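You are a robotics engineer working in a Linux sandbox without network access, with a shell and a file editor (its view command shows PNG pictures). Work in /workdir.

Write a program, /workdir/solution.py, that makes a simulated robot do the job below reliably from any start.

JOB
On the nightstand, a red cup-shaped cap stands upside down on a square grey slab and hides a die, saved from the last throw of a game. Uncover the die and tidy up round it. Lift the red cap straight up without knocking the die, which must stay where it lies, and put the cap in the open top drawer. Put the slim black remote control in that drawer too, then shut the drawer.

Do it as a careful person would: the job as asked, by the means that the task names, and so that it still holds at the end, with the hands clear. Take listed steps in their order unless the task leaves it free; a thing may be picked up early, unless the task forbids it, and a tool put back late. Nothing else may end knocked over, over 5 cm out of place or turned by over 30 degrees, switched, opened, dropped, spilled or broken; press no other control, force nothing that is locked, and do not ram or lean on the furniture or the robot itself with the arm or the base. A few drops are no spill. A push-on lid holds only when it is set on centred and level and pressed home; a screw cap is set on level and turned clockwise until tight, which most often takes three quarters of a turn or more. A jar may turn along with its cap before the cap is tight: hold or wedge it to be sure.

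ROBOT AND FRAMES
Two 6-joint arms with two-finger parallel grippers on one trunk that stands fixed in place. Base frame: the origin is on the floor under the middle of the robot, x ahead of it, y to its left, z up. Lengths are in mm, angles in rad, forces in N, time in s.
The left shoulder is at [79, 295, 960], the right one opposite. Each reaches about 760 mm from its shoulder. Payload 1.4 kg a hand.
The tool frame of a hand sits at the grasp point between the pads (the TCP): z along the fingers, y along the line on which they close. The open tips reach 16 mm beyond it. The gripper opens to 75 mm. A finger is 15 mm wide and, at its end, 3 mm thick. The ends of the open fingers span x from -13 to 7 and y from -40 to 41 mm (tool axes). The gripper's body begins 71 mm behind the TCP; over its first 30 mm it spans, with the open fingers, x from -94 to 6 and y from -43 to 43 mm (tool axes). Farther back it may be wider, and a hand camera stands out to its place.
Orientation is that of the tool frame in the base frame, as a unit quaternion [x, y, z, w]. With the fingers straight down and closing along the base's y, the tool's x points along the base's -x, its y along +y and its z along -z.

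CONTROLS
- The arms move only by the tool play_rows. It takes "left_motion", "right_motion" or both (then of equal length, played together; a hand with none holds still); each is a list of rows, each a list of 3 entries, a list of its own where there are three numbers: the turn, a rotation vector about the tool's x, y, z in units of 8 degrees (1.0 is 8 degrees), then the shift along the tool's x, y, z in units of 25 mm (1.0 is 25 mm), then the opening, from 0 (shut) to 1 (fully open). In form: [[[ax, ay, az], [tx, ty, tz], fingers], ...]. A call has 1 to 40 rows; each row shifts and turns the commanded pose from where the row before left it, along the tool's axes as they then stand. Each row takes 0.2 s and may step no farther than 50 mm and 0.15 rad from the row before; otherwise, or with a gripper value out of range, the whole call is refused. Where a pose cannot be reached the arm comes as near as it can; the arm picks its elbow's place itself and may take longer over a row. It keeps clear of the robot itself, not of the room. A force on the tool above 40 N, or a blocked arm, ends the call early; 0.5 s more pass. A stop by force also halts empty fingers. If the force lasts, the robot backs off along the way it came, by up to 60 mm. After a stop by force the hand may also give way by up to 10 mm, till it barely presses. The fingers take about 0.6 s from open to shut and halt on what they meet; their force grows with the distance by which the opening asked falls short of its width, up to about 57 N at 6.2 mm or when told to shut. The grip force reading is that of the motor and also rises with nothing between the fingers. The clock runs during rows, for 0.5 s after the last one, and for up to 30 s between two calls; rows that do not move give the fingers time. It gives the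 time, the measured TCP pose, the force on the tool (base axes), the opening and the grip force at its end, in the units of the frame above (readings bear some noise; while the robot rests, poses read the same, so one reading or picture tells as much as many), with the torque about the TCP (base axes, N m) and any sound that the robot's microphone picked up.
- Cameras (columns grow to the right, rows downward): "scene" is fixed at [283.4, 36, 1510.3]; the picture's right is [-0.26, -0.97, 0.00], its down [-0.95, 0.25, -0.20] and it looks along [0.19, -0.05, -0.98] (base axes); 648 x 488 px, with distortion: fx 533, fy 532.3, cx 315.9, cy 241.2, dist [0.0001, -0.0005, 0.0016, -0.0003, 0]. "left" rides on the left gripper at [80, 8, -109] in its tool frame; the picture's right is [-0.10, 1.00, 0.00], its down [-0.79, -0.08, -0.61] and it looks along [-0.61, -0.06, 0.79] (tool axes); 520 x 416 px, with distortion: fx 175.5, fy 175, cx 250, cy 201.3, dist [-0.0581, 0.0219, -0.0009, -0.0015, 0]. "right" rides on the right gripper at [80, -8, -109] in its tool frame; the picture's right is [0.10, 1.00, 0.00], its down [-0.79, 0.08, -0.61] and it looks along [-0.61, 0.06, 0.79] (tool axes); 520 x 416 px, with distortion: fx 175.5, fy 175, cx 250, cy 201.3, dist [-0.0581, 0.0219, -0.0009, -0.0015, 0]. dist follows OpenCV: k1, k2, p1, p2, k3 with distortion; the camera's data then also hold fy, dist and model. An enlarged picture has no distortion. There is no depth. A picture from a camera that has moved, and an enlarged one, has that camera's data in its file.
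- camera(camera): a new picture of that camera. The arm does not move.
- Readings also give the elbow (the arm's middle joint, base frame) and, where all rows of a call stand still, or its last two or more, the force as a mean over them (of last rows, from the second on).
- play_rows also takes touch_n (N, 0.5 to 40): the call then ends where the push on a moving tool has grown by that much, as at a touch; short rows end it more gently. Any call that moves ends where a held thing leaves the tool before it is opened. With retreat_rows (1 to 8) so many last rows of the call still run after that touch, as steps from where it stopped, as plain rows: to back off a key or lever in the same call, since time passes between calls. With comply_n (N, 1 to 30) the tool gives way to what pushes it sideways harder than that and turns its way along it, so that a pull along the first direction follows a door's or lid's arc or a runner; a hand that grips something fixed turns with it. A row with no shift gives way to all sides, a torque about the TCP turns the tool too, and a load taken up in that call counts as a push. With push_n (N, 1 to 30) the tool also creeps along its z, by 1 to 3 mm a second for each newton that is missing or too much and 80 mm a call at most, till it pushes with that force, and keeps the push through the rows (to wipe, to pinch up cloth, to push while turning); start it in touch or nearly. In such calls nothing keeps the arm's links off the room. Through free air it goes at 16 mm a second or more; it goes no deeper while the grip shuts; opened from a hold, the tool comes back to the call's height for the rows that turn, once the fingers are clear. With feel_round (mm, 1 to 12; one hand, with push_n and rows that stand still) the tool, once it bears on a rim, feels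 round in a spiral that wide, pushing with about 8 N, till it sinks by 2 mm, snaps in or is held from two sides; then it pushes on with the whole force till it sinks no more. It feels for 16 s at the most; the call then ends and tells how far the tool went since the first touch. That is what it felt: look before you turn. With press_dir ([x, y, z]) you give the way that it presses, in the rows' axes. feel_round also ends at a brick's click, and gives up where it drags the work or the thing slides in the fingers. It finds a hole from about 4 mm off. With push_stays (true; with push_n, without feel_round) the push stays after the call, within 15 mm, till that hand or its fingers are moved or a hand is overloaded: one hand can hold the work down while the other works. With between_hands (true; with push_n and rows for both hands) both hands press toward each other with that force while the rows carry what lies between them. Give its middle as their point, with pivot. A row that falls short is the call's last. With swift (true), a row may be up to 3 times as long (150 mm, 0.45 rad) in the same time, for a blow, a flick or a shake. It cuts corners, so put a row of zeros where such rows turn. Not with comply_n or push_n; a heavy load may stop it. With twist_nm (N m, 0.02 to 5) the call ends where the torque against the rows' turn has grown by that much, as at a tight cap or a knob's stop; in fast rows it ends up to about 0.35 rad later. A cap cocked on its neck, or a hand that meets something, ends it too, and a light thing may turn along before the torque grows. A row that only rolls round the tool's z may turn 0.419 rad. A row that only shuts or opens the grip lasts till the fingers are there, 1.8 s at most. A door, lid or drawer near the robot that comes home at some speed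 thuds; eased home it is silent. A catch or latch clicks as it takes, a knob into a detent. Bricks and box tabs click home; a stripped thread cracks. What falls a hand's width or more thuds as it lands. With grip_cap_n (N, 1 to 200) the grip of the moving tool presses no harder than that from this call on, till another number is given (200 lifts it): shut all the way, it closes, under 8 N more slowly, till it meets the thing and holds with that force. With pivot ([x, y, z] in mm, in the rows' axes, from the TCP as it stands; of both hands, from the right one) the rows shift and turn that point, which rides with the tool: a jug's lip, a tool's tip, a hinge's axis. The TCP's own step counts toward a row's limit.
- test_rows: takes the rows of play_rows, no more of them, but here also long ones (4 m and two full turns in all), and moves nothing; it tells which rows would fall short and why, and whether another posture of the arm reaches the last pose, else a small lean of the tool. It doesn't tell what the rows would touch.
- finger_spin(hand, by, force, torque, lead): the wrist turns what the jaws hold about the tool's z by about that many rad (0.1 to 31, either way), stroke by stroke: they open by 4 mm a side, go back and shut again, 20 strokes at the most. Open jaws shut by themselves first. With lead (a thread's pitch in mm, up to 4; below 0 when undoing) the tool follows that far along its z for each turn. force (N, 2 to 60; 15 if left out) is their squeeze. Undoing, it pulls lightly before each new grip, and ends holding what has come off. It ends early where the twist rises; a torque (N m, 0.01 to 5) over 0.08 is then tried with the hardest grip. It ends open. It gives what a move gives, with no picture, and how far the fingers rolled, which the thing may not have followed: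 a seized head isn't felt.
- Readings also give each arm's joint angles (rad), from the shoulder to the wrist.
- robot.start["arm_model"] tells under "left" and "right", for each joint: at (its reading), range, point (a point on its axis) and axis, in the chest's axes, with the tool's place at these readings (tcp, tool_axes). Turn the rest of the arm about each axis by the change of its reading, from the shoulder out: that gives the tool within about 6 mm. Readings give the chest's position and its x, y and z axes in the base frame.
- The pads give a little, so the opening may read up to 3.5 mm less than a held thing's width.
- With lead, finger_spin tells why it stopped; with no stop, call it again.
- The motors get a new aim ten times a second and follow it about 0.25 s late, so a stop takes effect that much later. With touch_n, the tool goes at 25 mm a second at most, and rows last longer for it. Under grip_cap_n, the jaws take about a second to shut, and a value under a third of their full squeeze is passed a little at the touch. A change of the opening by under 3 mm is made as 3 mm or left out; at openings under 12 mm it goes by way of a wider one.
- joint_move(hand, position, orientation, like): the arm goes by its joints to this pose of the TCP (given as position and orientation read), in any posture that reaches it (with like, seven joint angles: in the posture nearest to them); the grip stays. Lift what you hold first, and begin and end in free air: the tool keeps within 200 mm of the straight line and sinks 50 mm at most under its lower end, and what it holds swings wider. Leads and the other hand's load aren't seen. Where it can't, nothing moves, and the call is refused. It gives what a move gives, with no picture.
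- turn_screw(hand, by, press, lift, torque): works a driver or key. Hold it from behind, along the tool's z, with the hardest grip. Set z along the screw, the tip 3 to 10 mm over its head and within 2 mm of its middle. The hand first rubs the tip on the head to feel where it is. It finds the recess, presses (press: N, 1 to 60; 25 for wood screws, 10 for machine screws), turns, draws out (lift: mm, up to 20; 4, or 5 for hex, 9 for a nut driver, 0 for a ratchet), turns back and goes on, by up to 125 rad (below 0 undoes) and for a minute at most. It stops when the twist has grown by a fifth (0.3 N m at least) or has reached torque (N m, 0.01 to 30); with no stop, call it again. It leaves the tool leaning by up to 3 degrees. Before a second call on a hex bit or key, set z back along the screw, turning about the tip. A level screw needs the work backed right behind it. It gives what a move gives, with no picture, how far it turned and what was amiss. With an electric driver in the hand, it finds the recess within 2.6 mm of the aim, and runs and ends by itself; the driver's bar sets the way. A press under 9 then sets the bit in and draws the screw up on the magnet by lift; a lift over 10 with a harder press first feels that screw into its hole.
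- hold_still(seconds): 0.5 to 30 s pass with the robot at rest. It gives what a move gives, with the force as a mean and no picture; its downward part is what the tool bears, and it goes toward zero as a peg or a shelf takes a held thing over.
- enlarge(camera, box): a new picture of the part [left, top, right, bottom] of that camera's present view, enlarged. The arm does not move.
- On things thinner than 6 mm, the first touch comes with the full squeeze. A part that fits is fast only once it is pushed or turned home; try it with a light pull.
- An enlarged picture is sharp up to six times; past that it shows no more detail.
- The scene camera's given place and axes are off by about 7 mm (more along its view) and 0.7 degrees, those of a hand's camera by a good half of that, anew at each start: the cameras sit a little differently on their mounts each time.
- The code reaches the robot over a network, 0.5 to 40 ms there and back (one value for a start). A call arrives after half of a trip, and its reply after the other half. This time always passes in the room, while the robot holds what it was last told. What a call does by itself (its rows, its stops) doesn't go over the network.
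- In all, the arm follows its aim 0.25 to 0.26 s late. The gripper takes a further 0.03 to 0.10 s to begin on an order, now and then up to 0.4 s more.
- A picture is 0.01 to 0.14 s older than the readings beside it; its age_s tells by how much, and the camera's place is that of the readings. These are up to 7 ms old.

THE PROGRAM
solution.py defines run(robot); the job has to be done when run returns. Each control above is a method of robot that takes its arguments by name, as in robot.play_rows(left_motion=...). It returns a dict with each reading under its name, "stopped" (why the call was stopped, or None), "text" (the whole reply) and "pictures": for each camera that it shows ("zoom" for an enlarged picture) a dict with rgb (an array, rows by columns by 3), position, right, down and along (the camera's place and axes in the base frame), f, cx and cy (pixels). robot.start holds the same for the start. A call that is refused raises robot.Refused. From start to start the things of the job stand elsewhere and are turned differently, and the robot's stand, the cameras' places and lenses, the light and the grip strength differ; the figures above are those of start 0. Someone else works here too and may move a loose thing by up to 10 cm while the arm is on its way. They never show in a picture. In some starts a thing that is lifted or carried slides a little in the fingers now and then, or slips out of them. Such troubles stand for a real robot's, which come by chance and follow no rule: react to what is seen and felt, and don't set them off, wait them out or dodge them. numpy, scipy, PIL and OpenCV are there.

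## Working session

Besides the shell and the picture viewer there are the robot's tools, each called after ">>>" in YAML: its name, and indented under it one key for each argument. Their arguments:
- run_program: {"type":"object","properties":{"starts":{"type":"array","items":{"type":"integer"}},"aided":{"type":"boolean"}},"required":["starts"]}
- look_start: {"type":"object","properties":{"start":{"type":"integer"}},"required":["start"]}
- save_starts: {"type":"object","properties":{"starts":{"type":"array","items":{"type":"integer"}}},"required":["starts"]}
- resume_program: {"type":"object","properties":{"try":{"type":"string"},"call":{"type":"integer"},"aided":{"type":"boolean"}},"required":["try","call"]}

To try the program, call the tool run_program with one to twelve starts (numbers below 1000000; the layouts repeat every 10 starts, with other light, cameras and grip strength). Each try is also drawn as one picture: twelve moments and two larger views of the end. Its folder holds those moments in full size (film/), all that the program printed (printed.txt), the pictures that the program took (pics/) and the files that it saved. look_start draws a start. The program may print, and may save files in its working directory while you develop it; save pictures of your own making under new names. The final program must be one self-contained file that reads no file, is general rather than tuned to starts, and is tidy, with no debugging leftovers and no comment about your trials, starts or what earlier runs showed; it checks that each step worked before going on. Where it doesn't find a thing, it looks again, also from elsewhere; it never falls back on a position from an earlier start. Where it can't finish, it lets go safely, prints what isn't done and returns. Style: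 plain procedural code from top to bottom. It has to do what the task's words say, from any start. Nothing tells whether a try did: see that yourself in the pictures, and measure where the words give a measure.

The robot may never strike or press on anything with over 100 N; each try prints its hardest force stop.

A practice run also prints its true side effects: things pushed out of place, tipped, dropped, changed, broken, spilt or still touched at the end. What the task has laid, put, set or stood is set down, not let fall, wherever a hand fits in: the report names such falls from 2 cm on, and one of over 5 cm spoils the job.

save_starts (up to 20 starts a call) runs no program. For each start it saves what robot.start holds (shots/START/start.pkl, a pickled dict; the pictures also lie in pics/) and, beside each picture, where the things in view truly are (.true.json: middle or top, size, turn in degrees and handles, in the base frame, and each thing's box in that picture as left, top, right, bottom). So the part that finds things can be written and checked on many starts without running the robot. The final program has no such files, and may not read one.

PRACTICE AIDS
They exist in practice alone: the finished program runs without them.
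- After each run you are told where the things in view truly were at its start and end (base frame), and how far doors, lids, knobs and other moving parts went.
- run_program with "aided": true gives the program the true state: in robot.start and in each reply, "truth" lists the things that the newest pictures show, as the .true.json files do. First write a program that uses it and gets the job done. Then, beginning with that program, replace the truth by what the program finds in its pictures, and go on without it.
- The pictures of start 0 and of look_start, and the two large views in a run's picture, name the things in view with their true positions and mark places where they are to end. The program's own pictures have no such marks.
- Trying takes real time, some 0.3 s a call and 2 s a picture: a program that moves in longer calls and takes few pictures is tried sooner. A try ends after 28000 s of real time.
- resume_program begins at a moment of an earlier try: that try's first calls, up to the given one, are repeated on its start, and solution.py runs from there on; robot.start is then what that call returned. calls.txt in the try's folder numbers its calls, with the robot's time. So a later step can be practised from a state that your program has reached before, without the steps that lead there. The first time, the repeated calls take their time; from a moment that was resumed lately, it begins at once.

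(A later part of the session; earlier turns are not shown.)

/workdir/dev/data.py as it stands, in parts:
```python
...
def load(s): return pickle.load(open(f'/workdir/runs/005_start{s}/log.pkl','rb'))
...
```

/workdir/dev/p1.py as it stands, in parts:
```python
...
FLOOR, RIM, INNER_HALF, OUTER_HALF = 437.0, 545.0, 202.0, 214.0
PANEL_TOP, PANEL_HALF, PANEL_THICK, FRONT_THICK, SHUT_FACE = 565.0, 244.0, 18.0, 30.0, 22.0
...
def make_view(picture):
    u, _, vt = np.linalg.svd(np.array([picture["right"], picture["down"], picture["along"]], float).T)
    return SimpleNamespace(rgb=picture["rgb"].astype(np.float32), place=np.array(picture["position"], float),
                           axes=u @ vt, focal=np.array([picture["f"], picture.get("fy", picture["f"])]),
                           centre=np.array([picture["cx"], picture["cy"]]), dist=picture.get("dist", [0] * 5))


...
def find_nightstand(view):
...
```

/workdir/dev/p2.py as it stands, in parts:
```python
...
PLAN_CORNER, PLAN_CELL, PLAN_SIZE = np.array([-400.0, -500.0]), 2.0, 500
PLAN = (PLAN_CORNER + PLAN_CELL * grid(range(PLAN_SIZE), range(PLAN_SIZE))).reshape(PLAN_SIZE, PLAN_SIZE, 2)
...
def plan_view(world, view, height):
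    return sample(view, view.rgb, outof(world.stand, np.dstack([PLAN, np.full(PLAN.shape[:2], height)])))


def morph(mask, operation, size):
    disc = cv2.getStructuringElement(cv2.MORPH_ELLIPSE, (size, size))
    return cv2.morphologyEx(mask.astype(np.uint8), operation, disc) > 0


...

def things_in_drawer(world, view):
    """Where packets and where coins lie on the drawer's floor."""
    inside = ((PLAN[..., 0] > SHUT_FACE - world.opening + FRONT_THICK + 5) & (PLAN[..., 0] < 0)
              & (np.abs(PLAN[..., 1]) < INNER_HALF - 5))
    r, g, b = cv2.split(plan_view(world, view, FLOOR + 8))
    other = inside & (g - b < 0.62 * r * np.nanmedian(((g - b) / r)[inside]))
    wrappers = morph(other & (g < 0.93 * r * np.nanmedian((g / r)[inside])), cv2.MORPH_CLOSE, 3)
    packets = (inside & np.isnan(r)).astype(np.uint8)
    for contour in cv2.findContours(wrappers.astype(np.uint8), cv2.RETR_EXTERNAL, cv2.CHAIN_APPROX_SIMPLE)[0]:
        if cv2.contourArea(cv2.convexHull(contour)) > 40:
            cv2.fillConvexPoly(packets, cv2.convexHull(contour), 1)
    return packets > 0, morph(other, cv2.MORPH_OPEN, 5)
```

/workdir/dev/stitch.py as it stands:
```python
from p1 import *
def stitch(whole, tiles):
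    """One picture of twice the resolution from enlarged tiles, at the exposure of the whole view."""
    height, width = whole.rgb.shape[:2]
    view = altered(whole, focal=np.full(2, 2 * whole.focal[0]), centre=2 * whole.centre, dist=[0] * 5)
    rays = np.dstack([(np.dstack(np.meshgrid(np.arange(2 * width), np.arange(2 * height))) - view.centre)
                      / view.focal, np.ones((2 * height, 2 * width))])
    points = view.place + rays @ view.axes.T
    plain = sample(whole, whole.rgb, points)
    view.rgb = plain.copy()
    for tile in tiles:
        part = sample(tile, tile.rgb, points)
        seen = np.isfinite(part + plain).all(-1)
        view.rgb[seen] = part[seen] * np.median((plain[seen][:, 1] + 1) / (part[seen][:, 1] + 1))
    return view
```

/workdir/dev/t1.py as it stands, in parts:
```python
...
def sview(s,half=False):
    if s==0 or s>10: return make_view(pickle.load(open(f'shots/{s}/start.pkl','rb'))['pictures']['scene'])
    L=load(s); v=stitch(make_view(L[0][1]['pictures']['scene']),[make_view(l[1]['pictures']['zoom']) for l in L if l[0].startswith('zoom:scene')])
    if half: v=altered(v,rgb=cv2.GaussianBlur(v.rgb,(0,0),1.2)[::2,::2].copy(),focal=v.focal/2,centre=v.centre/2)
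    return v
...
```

View /workdir/runs/007_start6/film.png

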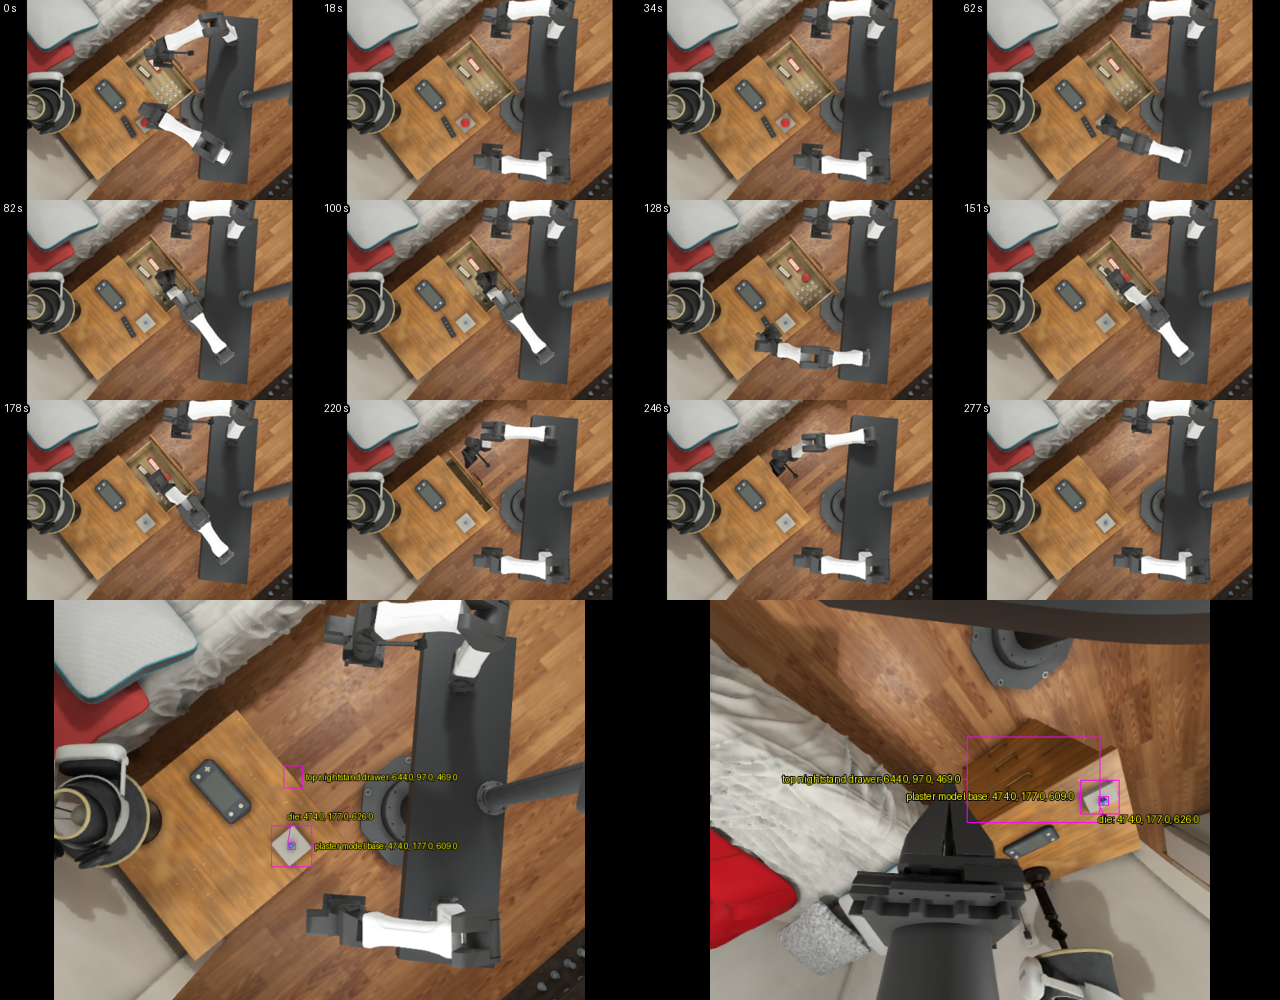

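```bash
cd /workdir && cat dev/tile.py; cd dev; python3 tile.py a.png 2 ../runs/007_start6/pics/079_zoom.png ../runs/007_start6/pics/127_zoom.png ../runs/007_start6/pics/101_left.png ../runs/007_start6/pics/183_zoom.png; cat ../runs/007_start6/printed.txt; sed -n 95,130p ../runs/007_start6/calls.txt | cut -c1-200
```

```text
import sys,cv2,numpy as np
out=sys.argv[1]; n=int(sys.argv[2]); ims=[cv2.imread(f) for f in sys.argv[3:]]
h=max(i.shape[0] for i in ims); w=max(i.shape[1] for i in ims)
ims=[cv2.copyMakeBorder(i,0,h-i.shape[0],0,w-i.shape[1],0) for i in ims]
while len(ims)%n: ims.append(ims[0]*0)
cv2.imwrite(out,np.vstack([np.hstack(ims[i:i+n]) for i in range(0,len(ims),n)]))
95 166.7 s play_rows
96 168.6 s play_rows
97 169.7 s play_rows
98 171.1 s play_rows
99 172.6 s play_rows
100 174.7 s play_rows
101 176.4 s play_rows
102 178.1 s play_rows
103 186.6 s play_rows
104 187.3 s joint_move
105 187.3 s enlarge
106 187.3 s enlarge
107 196.8 s play_rows
108 200.3 s play_rows
109 200.3 s camera
110 201.8 s play_rows
111 203.2 s play_rows
112 204.7 s play_rows
113 206.4 s play_rows
114 208.1 s play_rows
115 209.8 s play_rows
116 211.5 s play_rows
117 213.2 s play_rows
118 214.9 s play_rows
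119 216.7 s play_rows
120 218.4 s play_rows
121 220.3 s play_rows
122 222.0 s play_rows
123 223.7 s play_rows
124 225.4 s play_rows
125 227.1 s play_rows
126 228.6 s play_rows
127 229.9 s play_rows
128 231.2 s play_rows
129 232.4 s play_rows
130 233.5 s play_rows
```

View /workdir/dev/a.png

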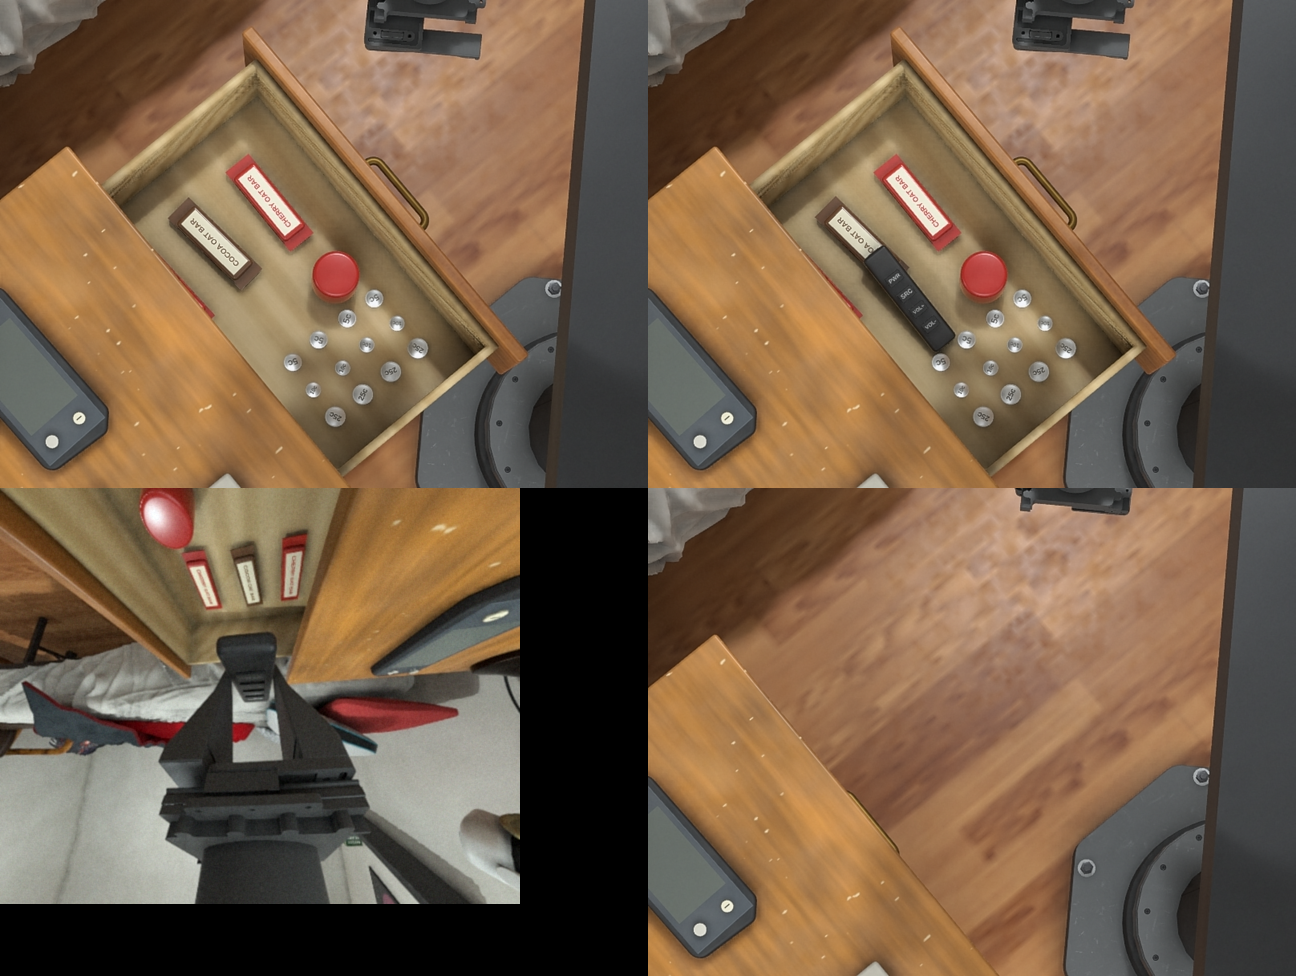

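```bash
cd /workdir/dev && cat t7.py t9.py data.py col.py t1.py; ls shots ../shots | head -30; ls ../runs/005_start1 ../runs/005_start1/pics
```

```text
from t6 import *
V=[]
for s in range(40):
    r=pickle.load(open(f'shots/{s}/start.pkl','rb'))
    for h in('left','right'): V.append(toolview(r,h,make_view(r['pictures'][h])))
Z=np.array([12,8,4,0,-5,-10,-15,-20,-25.])
T=np.array([3,3.5,4,4.7,5.6,6.6,8,10,12.]); B=np.interp(Z,[-35,6,16],[-45,-13,-3])
def outl(T,B,w=75): return np.array([r for sg in(1,-1) for z,t,b in zip(Z,T,B) for r in([7,sg*(w/2+t),0,sg,z,z,1],[b,sg*w/2,0,-sg,z,z,1])])
def dark(rgb): return -2*np.log(rgb[...,0]+15)
def fit(vs,O):
    best=np.zeros(4)
    for step,reach in((2,2.5),(.5,1.5),(.15,1.2)):
        a=np.arange(-4,5)*step; S=best+grid(a,a,a,[0]); sc=sum(contrast(v,dark(v.rgb),O,S,reach) for v in vs)/len(vs); best=S[(sc-2e-4*(S**2).sum(1)).argmax()]
    return best,sc.max()
if __name__=='__main__':
  for it in range(6):
    F=[fit([v],outl(T,B)) for v in V]; X=np.array([f[0] for f in F]); sc=np.array([f[1] for f in F]); m=X.mean(0)
    print(m,X.std(0),sc.mean(),X[::2].mean(0),X[1::2].mean(0)); X=X-m*[1,0,1,0]
    D=[dark(v.rgb) for v in V]
    for i in range(len(Z)):
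        for arr,k in((T,0),(B,1)):
            base=arr[i]; ds=np.arange(-10,11)*(.15 if k==0 else .5); res=[]
            for d in ds:
                arr[i]=base+d; O=outl(T,B).reshape(2,len(Z),2,7)[:,i,k]; res.append(sum(contrast(v,dk,O,x[None],1.0)[0] for v,dk,x in zip(V,D,X)))
            arr[i]=base+ds[np.argmax(res)]
    print(T,B)
  for s in range(1,11):
    S=list(shots(s))
    for j in(0,3): print(s,[fit([toolview(r,h,v)],outl(T,B))[0][:3].round(1).tolist() for h,r,v in S[j:j+3]])
exec(open('p1.py').read()+open('p2.py').read()+open('p3.py').read())
import sys,time
from t1 import sview,truth,frame
def setup(s):
    v=sview(s,True); st=find_nightstand(v)[0]; T=truth(s); o,yaw=frame(T)
    w=SimpleNamespace(stand=st,opening=270,arms=[SimpleNamespace(name=n,side=k,offsets=np.zeros(6),shift=np.zeros(3)) for n,k in SIDES.items()])
    print(s,'opening',find_opening(v,st))
    top=things_on_top(w,sview(s)); pk,co=things_in_drawer(w,v)
    w.stand=np.r_[o,0,yaw]; cap=np.r_[T['lid']['centre'][:2],618,0]; rem=np.r_[T['television remote']['centre'][:2],600,np.radians(T['television remote']['yaw']+90)]
    return w,v,st,top,pk,co,cap,rem
if __name__=='__main__':
  for s in map(int,sys.argv[1:]):
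    w,v,st,top,pk,co,cap,rem=setup(s); t=time.time()
    w.coins=make_layer(co,FLOOR); base=[make_layer(pk,FLOOR+18)]
    w.layers=base+[make_layer(top&~footprint(w,REMOTE,rem,8),TOP+20)]
    g,c,_=plan_routes(w,REMOTE,rem)
    w.layers=base+[make_layer(top&~footprint(w,CAP,cap,30),TOP+20)]
    while cap[2]>500: cap=plan_move(w,CAP,cap,(g,c)).goal
    w.layers=base+[make_layer(top&~footprint(w,REMOTE,rem,8),TOP+20),make_layer(footprint(w,CAP,cap,0),FLOOR+52)]
    while rem[2]>500: rem=plan_move(w,REMOTE,rem,None).goal
    t1=time.time()
    while w.opening>0:
        k=plan_stroke(w); dbg('stroke',k.arm.name,k.opening,'to',k.stop,'uvz',into(w.stand,k.place),'z',turn(2,-w.stand[3])@k.axes[:,2]*10,'y',turn(2,-w.stand[3])@k.axes[:,1]*10,'room',k.room,'cost',k.cost); w.opening=k.stop
    print('\n'.join(LOG),'%.1fs %.1fs'%(t1-t,time.time()-t1)); LOG.clear()
import pickle,json,numpy as np,cv2
from vis import *
np.set_printoptions(precision=2,suppress=True,linewidth=170)
def stitch(Z):
    h,w=Z[0]['rgb'].shape[:2]
    f=max(z['f'] for z in Z)
    cx=max(z['cx']*f/z['f'] for z in Z); cy=max(z['cy']*f/z['f'] for z in Z)
    W=int(cx+max((w-1-z['cx'])*f/z['f'] for z in Z)); H=int(cy+max((h-1-z['cy'])*f/z['f'] for z in Z))
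    out=np.zeros((H,W,3),np.float32); n=np.zeros((H,W,1),np.float32)
    for z in Z:
        k=f/z['f']; A=np.array([[k,0,cx-k*z['cx']],[0,k,cy-k*z['cy']]])
        m=cv2.warpAffine(np.ones((h,w),np.float32),A,(W,H))[...,None]
        out+=m*cv2.warpAffine(z['rgb'].astype(np.float32),A,(W,H),flags=cv2.INTER_CUBIC,borderMode=cv2.BORDER_REPLICATE); n+=m
    return dict(view(Z[0]),f=f,fy=f,cx=cx,cy=cy,rgb=np.clip(out/np.maximum(n,1e-3),0,255))
def load(s): return pickle.load(open(f'/workdir/runs/005_start{s}/log.pkl','rb'))
def scene(L): return stitch([l[1]['pictures']['zoom'] for l in L if l[0].startswith('zoom:scene')])
def truth(s):
    T={}
    for c in('scene','left','right'):
        for t in json.load(open(f'/workdir/shots/{s}/pics/000_{c}.true.json'))['things']: T.setdefault(t['name'],t)
    return T
if __name__=='__main__':
    ims=[]
    for s in range(1,11):
        v=scene(load(s)); cv2.imwrite(f's{s}.png',v['rgb'][...,::-1]); ims.append(cv2.resize(v['rgb'][...,::-1],(640,480),interpolation=cv2.INTER_AREA))
    cv2.imwrite('a.png',np.vstack([np.hstack(ims[:3]),np.hstack(ims[3:6])])); cv2.imwrite('b.png',np.vstack([np.hstack(ims[6:8]),np.hstack(ims[8:10])]))
from data import *
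def frame(T):
    d=T['top nightstand drawer compartment']; yaw=np.radians(d['yaw']+90); u=np.array([np.cos(yaw),np.sin(yaw)]); return np.array(d['top'][:2])+68*u,yaw
def w(o,yaw,P):
    P=np.array(P,float); c,s=np.cos(yaw),np.sin(yaw); return np.stack([o[0]+c*P[...,0]-s*P[...,1],o[1]+s*P[...,0]+c*P[...,1],P[...,2]],-1)
def grid(u0,u1,v0,v1,z):
    U,V=np.meshgrid(np.linspace(u0,u1,20),np.linspace(v0,v1,20)); return np.stack([U,V,U*0+z],-1)
def col(v,P):
    uv=project(v,P).astype(np.float32); c=cv2.remap(v['rgb'].astype(np.float32),uv[...,0],uv[...,1],1).reshape(-1,3); c=c[c.sum(1)>10]+1
    if len(c)<10: return ' '*38
    g=np.percentile(c[:,1]/c[:,0],[5,50,95]); b=np.percentile(c[:,2]/c[:,0],[5,50,95]); return 'R%3d g %.2f %.2f %.2f b %.2f %.2f %.2f'%(np.median(c[:,0]),*g,*b)
if __name__=='__main__':
  for s in range(20):
    v=view(pickle.load(open(f'shots/{s}/start.pkl','rb'))['pictures']['scene']) if s==0 or s>10 else scene(load(s))
    T=truth(s); o,yaw=frame(T); c=T['lid']['centre']; r=T['television remote']['centre']
    print(s,'tab',col(v,w(o,yaw,grid(20,70,-200,200,600))),'|bir',col(v,w(o,yaw,grid(-170,-60,-50,40,437))),'|cap',col(v,w(c,0,grid(-8,8,-8,8,665)))[:22],'|rem',col(v,w(r,0,grid(-5,5,-5,5,614)))[:4])
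import sys,time,pickle
from p1 import *
from stitch import stitch
from col import frame,truth,load
def sview(s,half=False):
    if s==0 or s>10: return make_view(pickle.load(open(f'shots/{s}/start.pkl','rb'))['pictures']['scene'])
    L=load(s); v=stitch(make_view(L[0][1]['pictures']['scene']),[make_view(l[1]['pictures']['zoom']) for l in L if l[0].startswith('zoom:scene')])
    if half: v=altered(v,rgb=cv2.GaussianBlur(v.rgb,(0,0),1.2)[::2,::2].copy(),focal=v.focal/2,centre=v.centre/2)
    return v
if __name__=='__main__':
  for s in range(40):
    v=sview(s,True); T=truth(s); o,yaw=frame(T); t=time.time()
    st,sc=find_nightstand(v); t1=time.time()-t
    seeds=grid(np.arange(10,500,8),np.arange(-250,251,8),[TOP+18],[0]); seeds[:,:3]=outof(st,seeds[:,:3])
    c,cs=fit_outline(v,redness_of(v.rgb),round_outline(28,50),seeds,8,0)
    seeds=grid(np.arange(10,500,10),np.arange(-250,251,10),[TOP],np.radians(np.arange(0,180,10))); seeds[:,:3]=outof(st,seeds[:,:3])
    r,rs=fit_outline(v,greyness_of(v.rgb),box_outline(139,33,13,12,5),seeds,10,np.radians(10))
    tr=np.r_[o,0,yaw]; R=T['television remote']; cam=into(tr,v.place)
    print(s,'tan %.2f'%(-cam[0]/(cam[2]-600)),'yaw %.1f'%np.degrees(st[3]-yaw),'%.2f'%sc,'| cap',(into(st,c[:3])-into(tr,T['lid']['centre']))[:2].round(),'%.2f'%cs,'| rem',(into(st,r[:3])-into(tr,R['centre']))[:2].round(),'%.2f'%rs)
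../shots:
0
1
10
11
12
13
14
15
16
17
18
19
2
20
21
22
23
24
25
26
27
28
29
3
30
31
32
33
34
../runs/005_start1:
calls.txt
film
film.png
log.pkl
pics
printed.txt
solution.py

../runs/005_start1/pics:
000_left.json
000_left.png
000_right.json
000_right.png
000_scene.json
000_scene.png
003_zoom.json
003_zoom.png
004_zoom.json
004_zoom.png
005_zoom.json
005_zoom.png
006_zoom.json
006_zoom.png
007_left.json
007_left.png
010_left.json
010_left.png
014_left.json
014_left.png
016_right.json
016_right.png
019_right.json
019_right.png
023_right.json
023_right.png
```

```bash
cd /workdir/dev && cat > u1.py <<'E'
exec(open('p1.py').read()+open('p2.py').read()+open('p3.py').read())
import json,sys
from PIL import Image
from t1 import sview
def pv(path):
    d=json.load(open(path+'.json')); d=d.get('camera',d) if 'position' not in d else d
    return make_view(dict(d,rgb=np.array(Image.open(path+'.png').convert('RGB'))))
def panel(w,v):
    pk,co=things_in_drawer(w,v); im=np.nan_to_num(plan_view(w,v,FLOOR+8)).copy()
    im=cv2.resize(im,None,fx=2,fy=2)
    for m,c in((pk,(0,0,255)),(co,(0,255,0))):
        cs=cv2.findContours(cv2.resize(m.astype(np.uint8),None,fx=2,fy=2,interpolation=0),cv2.RETR_LIST,cv2.CHAIN_APPROX_SIMPLE)[0]; cv2.drawContours(im,cs,-1,c,1)
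    return im[150:430,270:730,::-1]
if __name__=='__main__':
    ims=[]
    for n in('005','079'):
        v=pv(f'../runs/007_start6/pics/{n}_zoom'); w=SimpleNamespace(stand=np.array([488.2,-55.3,0,np.radians(45.12)]),opening=266); ims.append(panel(w,v))
    for s in range(1,11):
        v=sview(s,True); w=SimpleNamespace(stand=find_nightstand(v)[0],opening=270); ims.append(panel(w,v))
    cv2.imwrite('a.png',np.vstack([np.hstack(ims[i:i+3]) for i in range(0,12,3)]))
E
python3 u1.py
```

```text
[ WARN:0@10.497] global loadsave.cpp:1063 imwrite_ Unsupported depth image for selected encoder is fallbacked to CV_8U.
```

View /workdir/dev/a.png

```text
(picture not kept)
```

```bash
cd /workdir/dev && cat > u2.py <<'E'
exec(open('u1.py').read().split("if __name__")[0])
ims=[]
V=[(pv('../runs/007_start6/pics/079_zoom'),np.array([488.2,-55.3,0,np.radians(45.12)]))]
for s in range(1,11):
    v=sview(s,True); V.append((v,find_nightstand(v)[0]))
pickle.dump(V,open('dv.pkl','wb'))
for v,st in V:
    w=SimpleNamespace(stand=st,opening=268)
    inside = ((PLAN[..., 0] > SHUT_FACE - w.opening + FRONT_THICK + 5) & (PLAN[..., 0] < 0) & (np.abs(PLAN[..., 1]) < INNER_HALF - 5))
    r,g,b=cv2.split(cv2.GaussianBlur(plan_view(w,v,FLOOR+8),(0,0),0.8))
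    a=(g/r)/np.nanmedian((g/r)[inside]); c=((g-b)/r)/np.nanmedian(((g-b)/r)[inside])
    im=np.hstack([np.nan_to_num(x)[85:205,145:355] for x in (128+(a-1)*800,128+(c-1)*200)])
    ims.append(cv2.resize(np.clip(im,0,255),None,fx=1.5,fy=1.5))
ims.append(ims[0]*0)
cv2.imwrite('a.png',np.vstack([np.hstack(ims[i:i+2]) for i in range(0,12,2)]).astype(np.uint8))
E
python3 u2.py
```

```text
(no output)
```

View /workdir/dev/a.png

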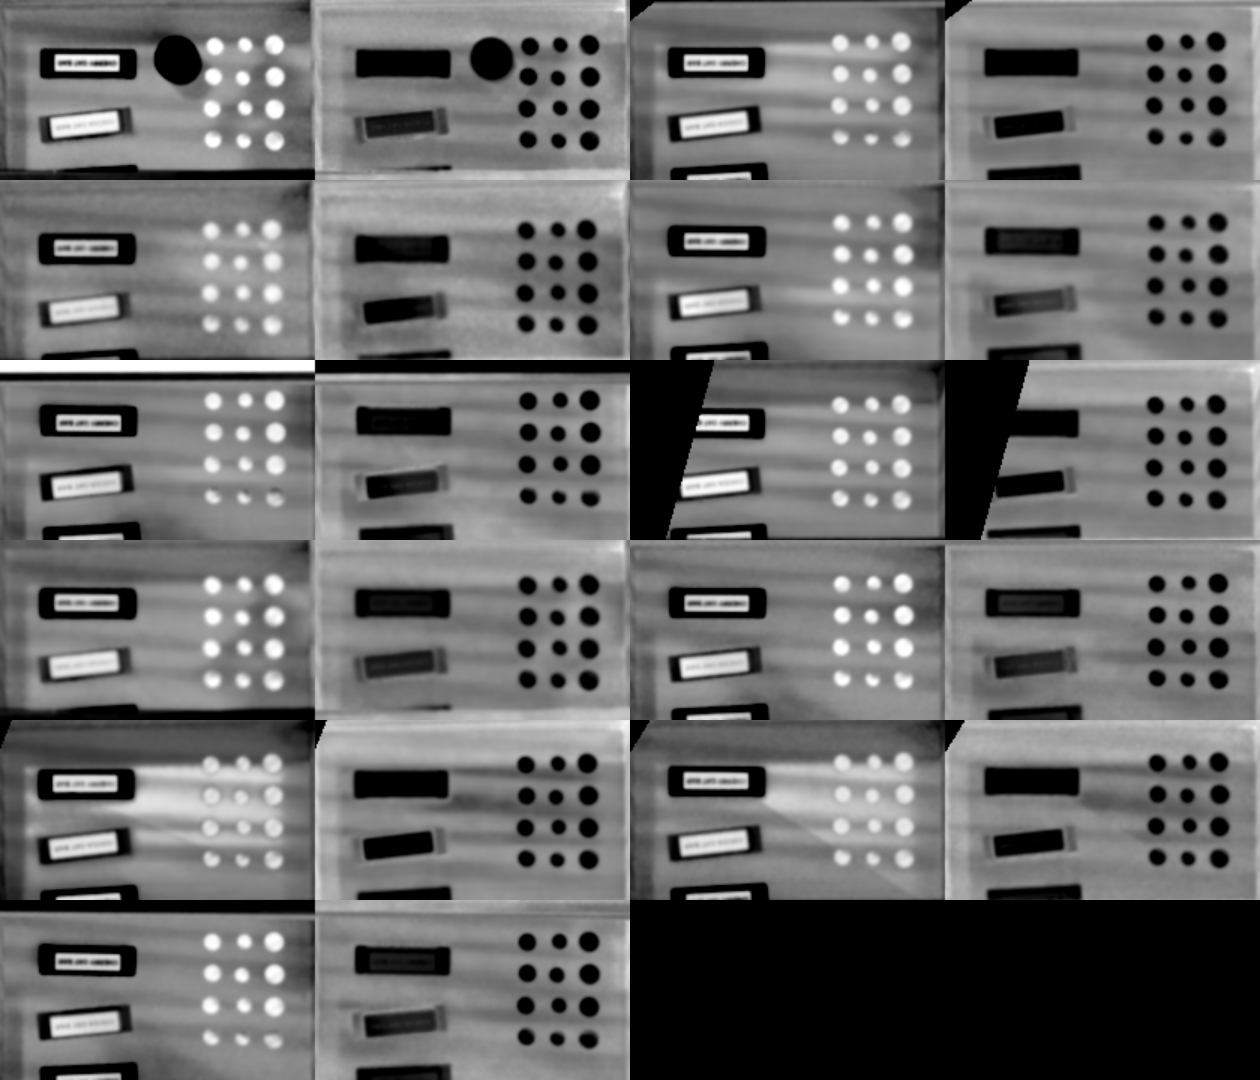

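```bash
cd /workdir/dev && python3 - <<'E'
s=open('p2.py').read()
i=s.index('def things_in_drawer')
s=s[:i]+'''def things_in_drawer(world, view):
    """Where packets and where coins lie on the drawer's floor; what is out of view counts as a packet."""
    inside = ((PLAN[..., 0] > SHUT_FACE - world.opening + FRONT_THICK + 12) & (PLAN[..., 0] < -4)
              & (np.abs(PLAN[..., 1]) < INNER_HALF - 12))
    r, g, b = cv2.split(cv2.GaussianBlur(plan_view(world, view, FLOOR + 8), (0, 0), 0.8) + 1)
    tint, yellow = g / r, (g - b) / r
    usual = cv2.medianBlur(np.uint8(200 * np.where(inside & (tint < 1.2), tint, np.nanmedian(tint[inside]))), 41) / 200
    other = inside & ((np.abs(tint - usual) > 0.065) | (yellow < 0.62 * np.nanmedian(yellow[inside])))
    other = morph(morph(other, cv2.MORPH_CLOSE, 3), cv2.MORPH_OPEN, 3)
    packets = (inside & np.isnan(r)).astype(np.uint8)
    for contour in cv2.findContours(other.astype(np.uint8), cv2.RETR_EXTERNAL, cv2.CHAIN_APPROX_SIMPLE)[0]:
        if PLAN_CELL * cv2.minEnclosingCircle(contour)[1] > 18:
            cv2.fillPoly(packets, [contour], 1)
    return packets > 0, other
'''
open('p2.py','w').write(s)
E
cat > u3.py <<'E'
exec(open('u1.py').read().split("if __name__")[0])
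ims=[panel(SimpleNamespace(stand=st,opening=268),v) for v,st in pickle.load(open('dv.pkl','rb'))]
ims.append(panel(SimpleNamespace(stand=np.array([488.2,-55.3,0,np.radians(45.12)]),opening=266),pv('../runs/007_start6/pics/127_zoom')))
cv2.imwrite('a.png',np.clip(np.vstack([np.hstack(ims[i:i+3]) for i in range(0,12,3)]),0,255).astype(np.uint8))
E
python3 u3.py
```

```text
(no output)
```

View /workdir/dev/a.png

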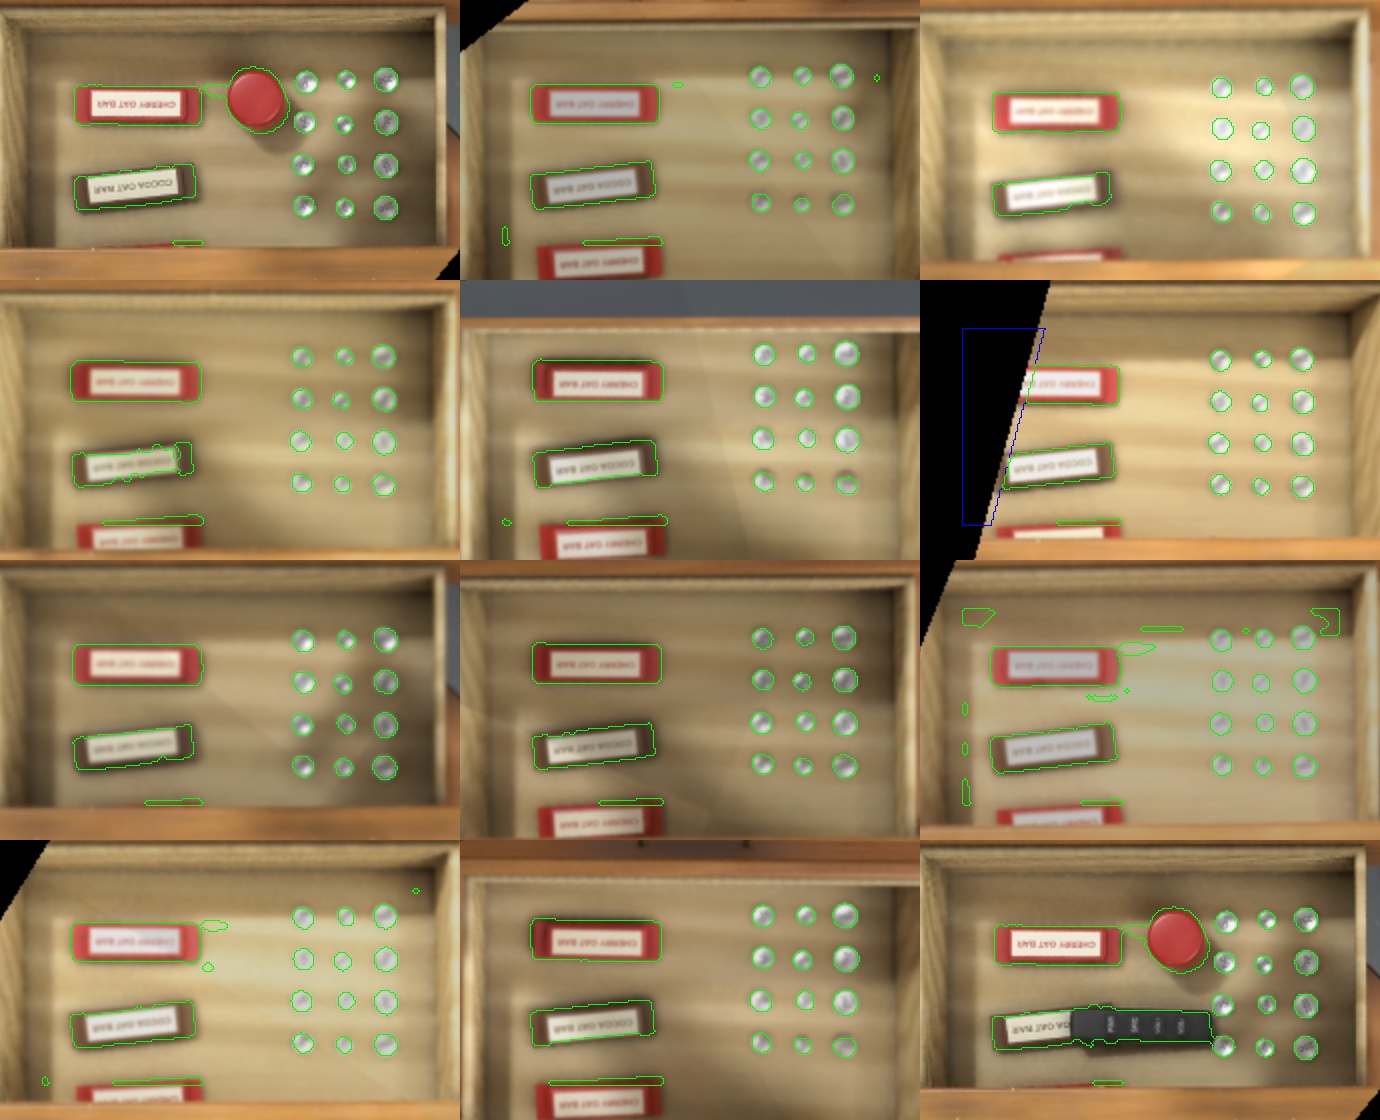

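```bash
cd /workdir/dev && python3 - <<'E'
s=open('p2.py').read()
s=s.replace("other = inside & ((np.abs(tint - usual) > 0.065) | (yellow < 0.62 * np.nanmedian(yellow[inside])))",
"wrapper = (tint < usual - 0.06) & (g < 0.9 * cv2.medianBlur(np.uint8(np.clip(np.nan_to_num(g), 0, 255)), 21))\n    other = inside & (wrapper | (yellow < np.where(tint > usual + 0.05, 0.75, 0.55) * np.nanmedian(yellow[inside])))")
open('p2.py','w').write(s)
E
python3 u3.py
```

```text
(no output)
```

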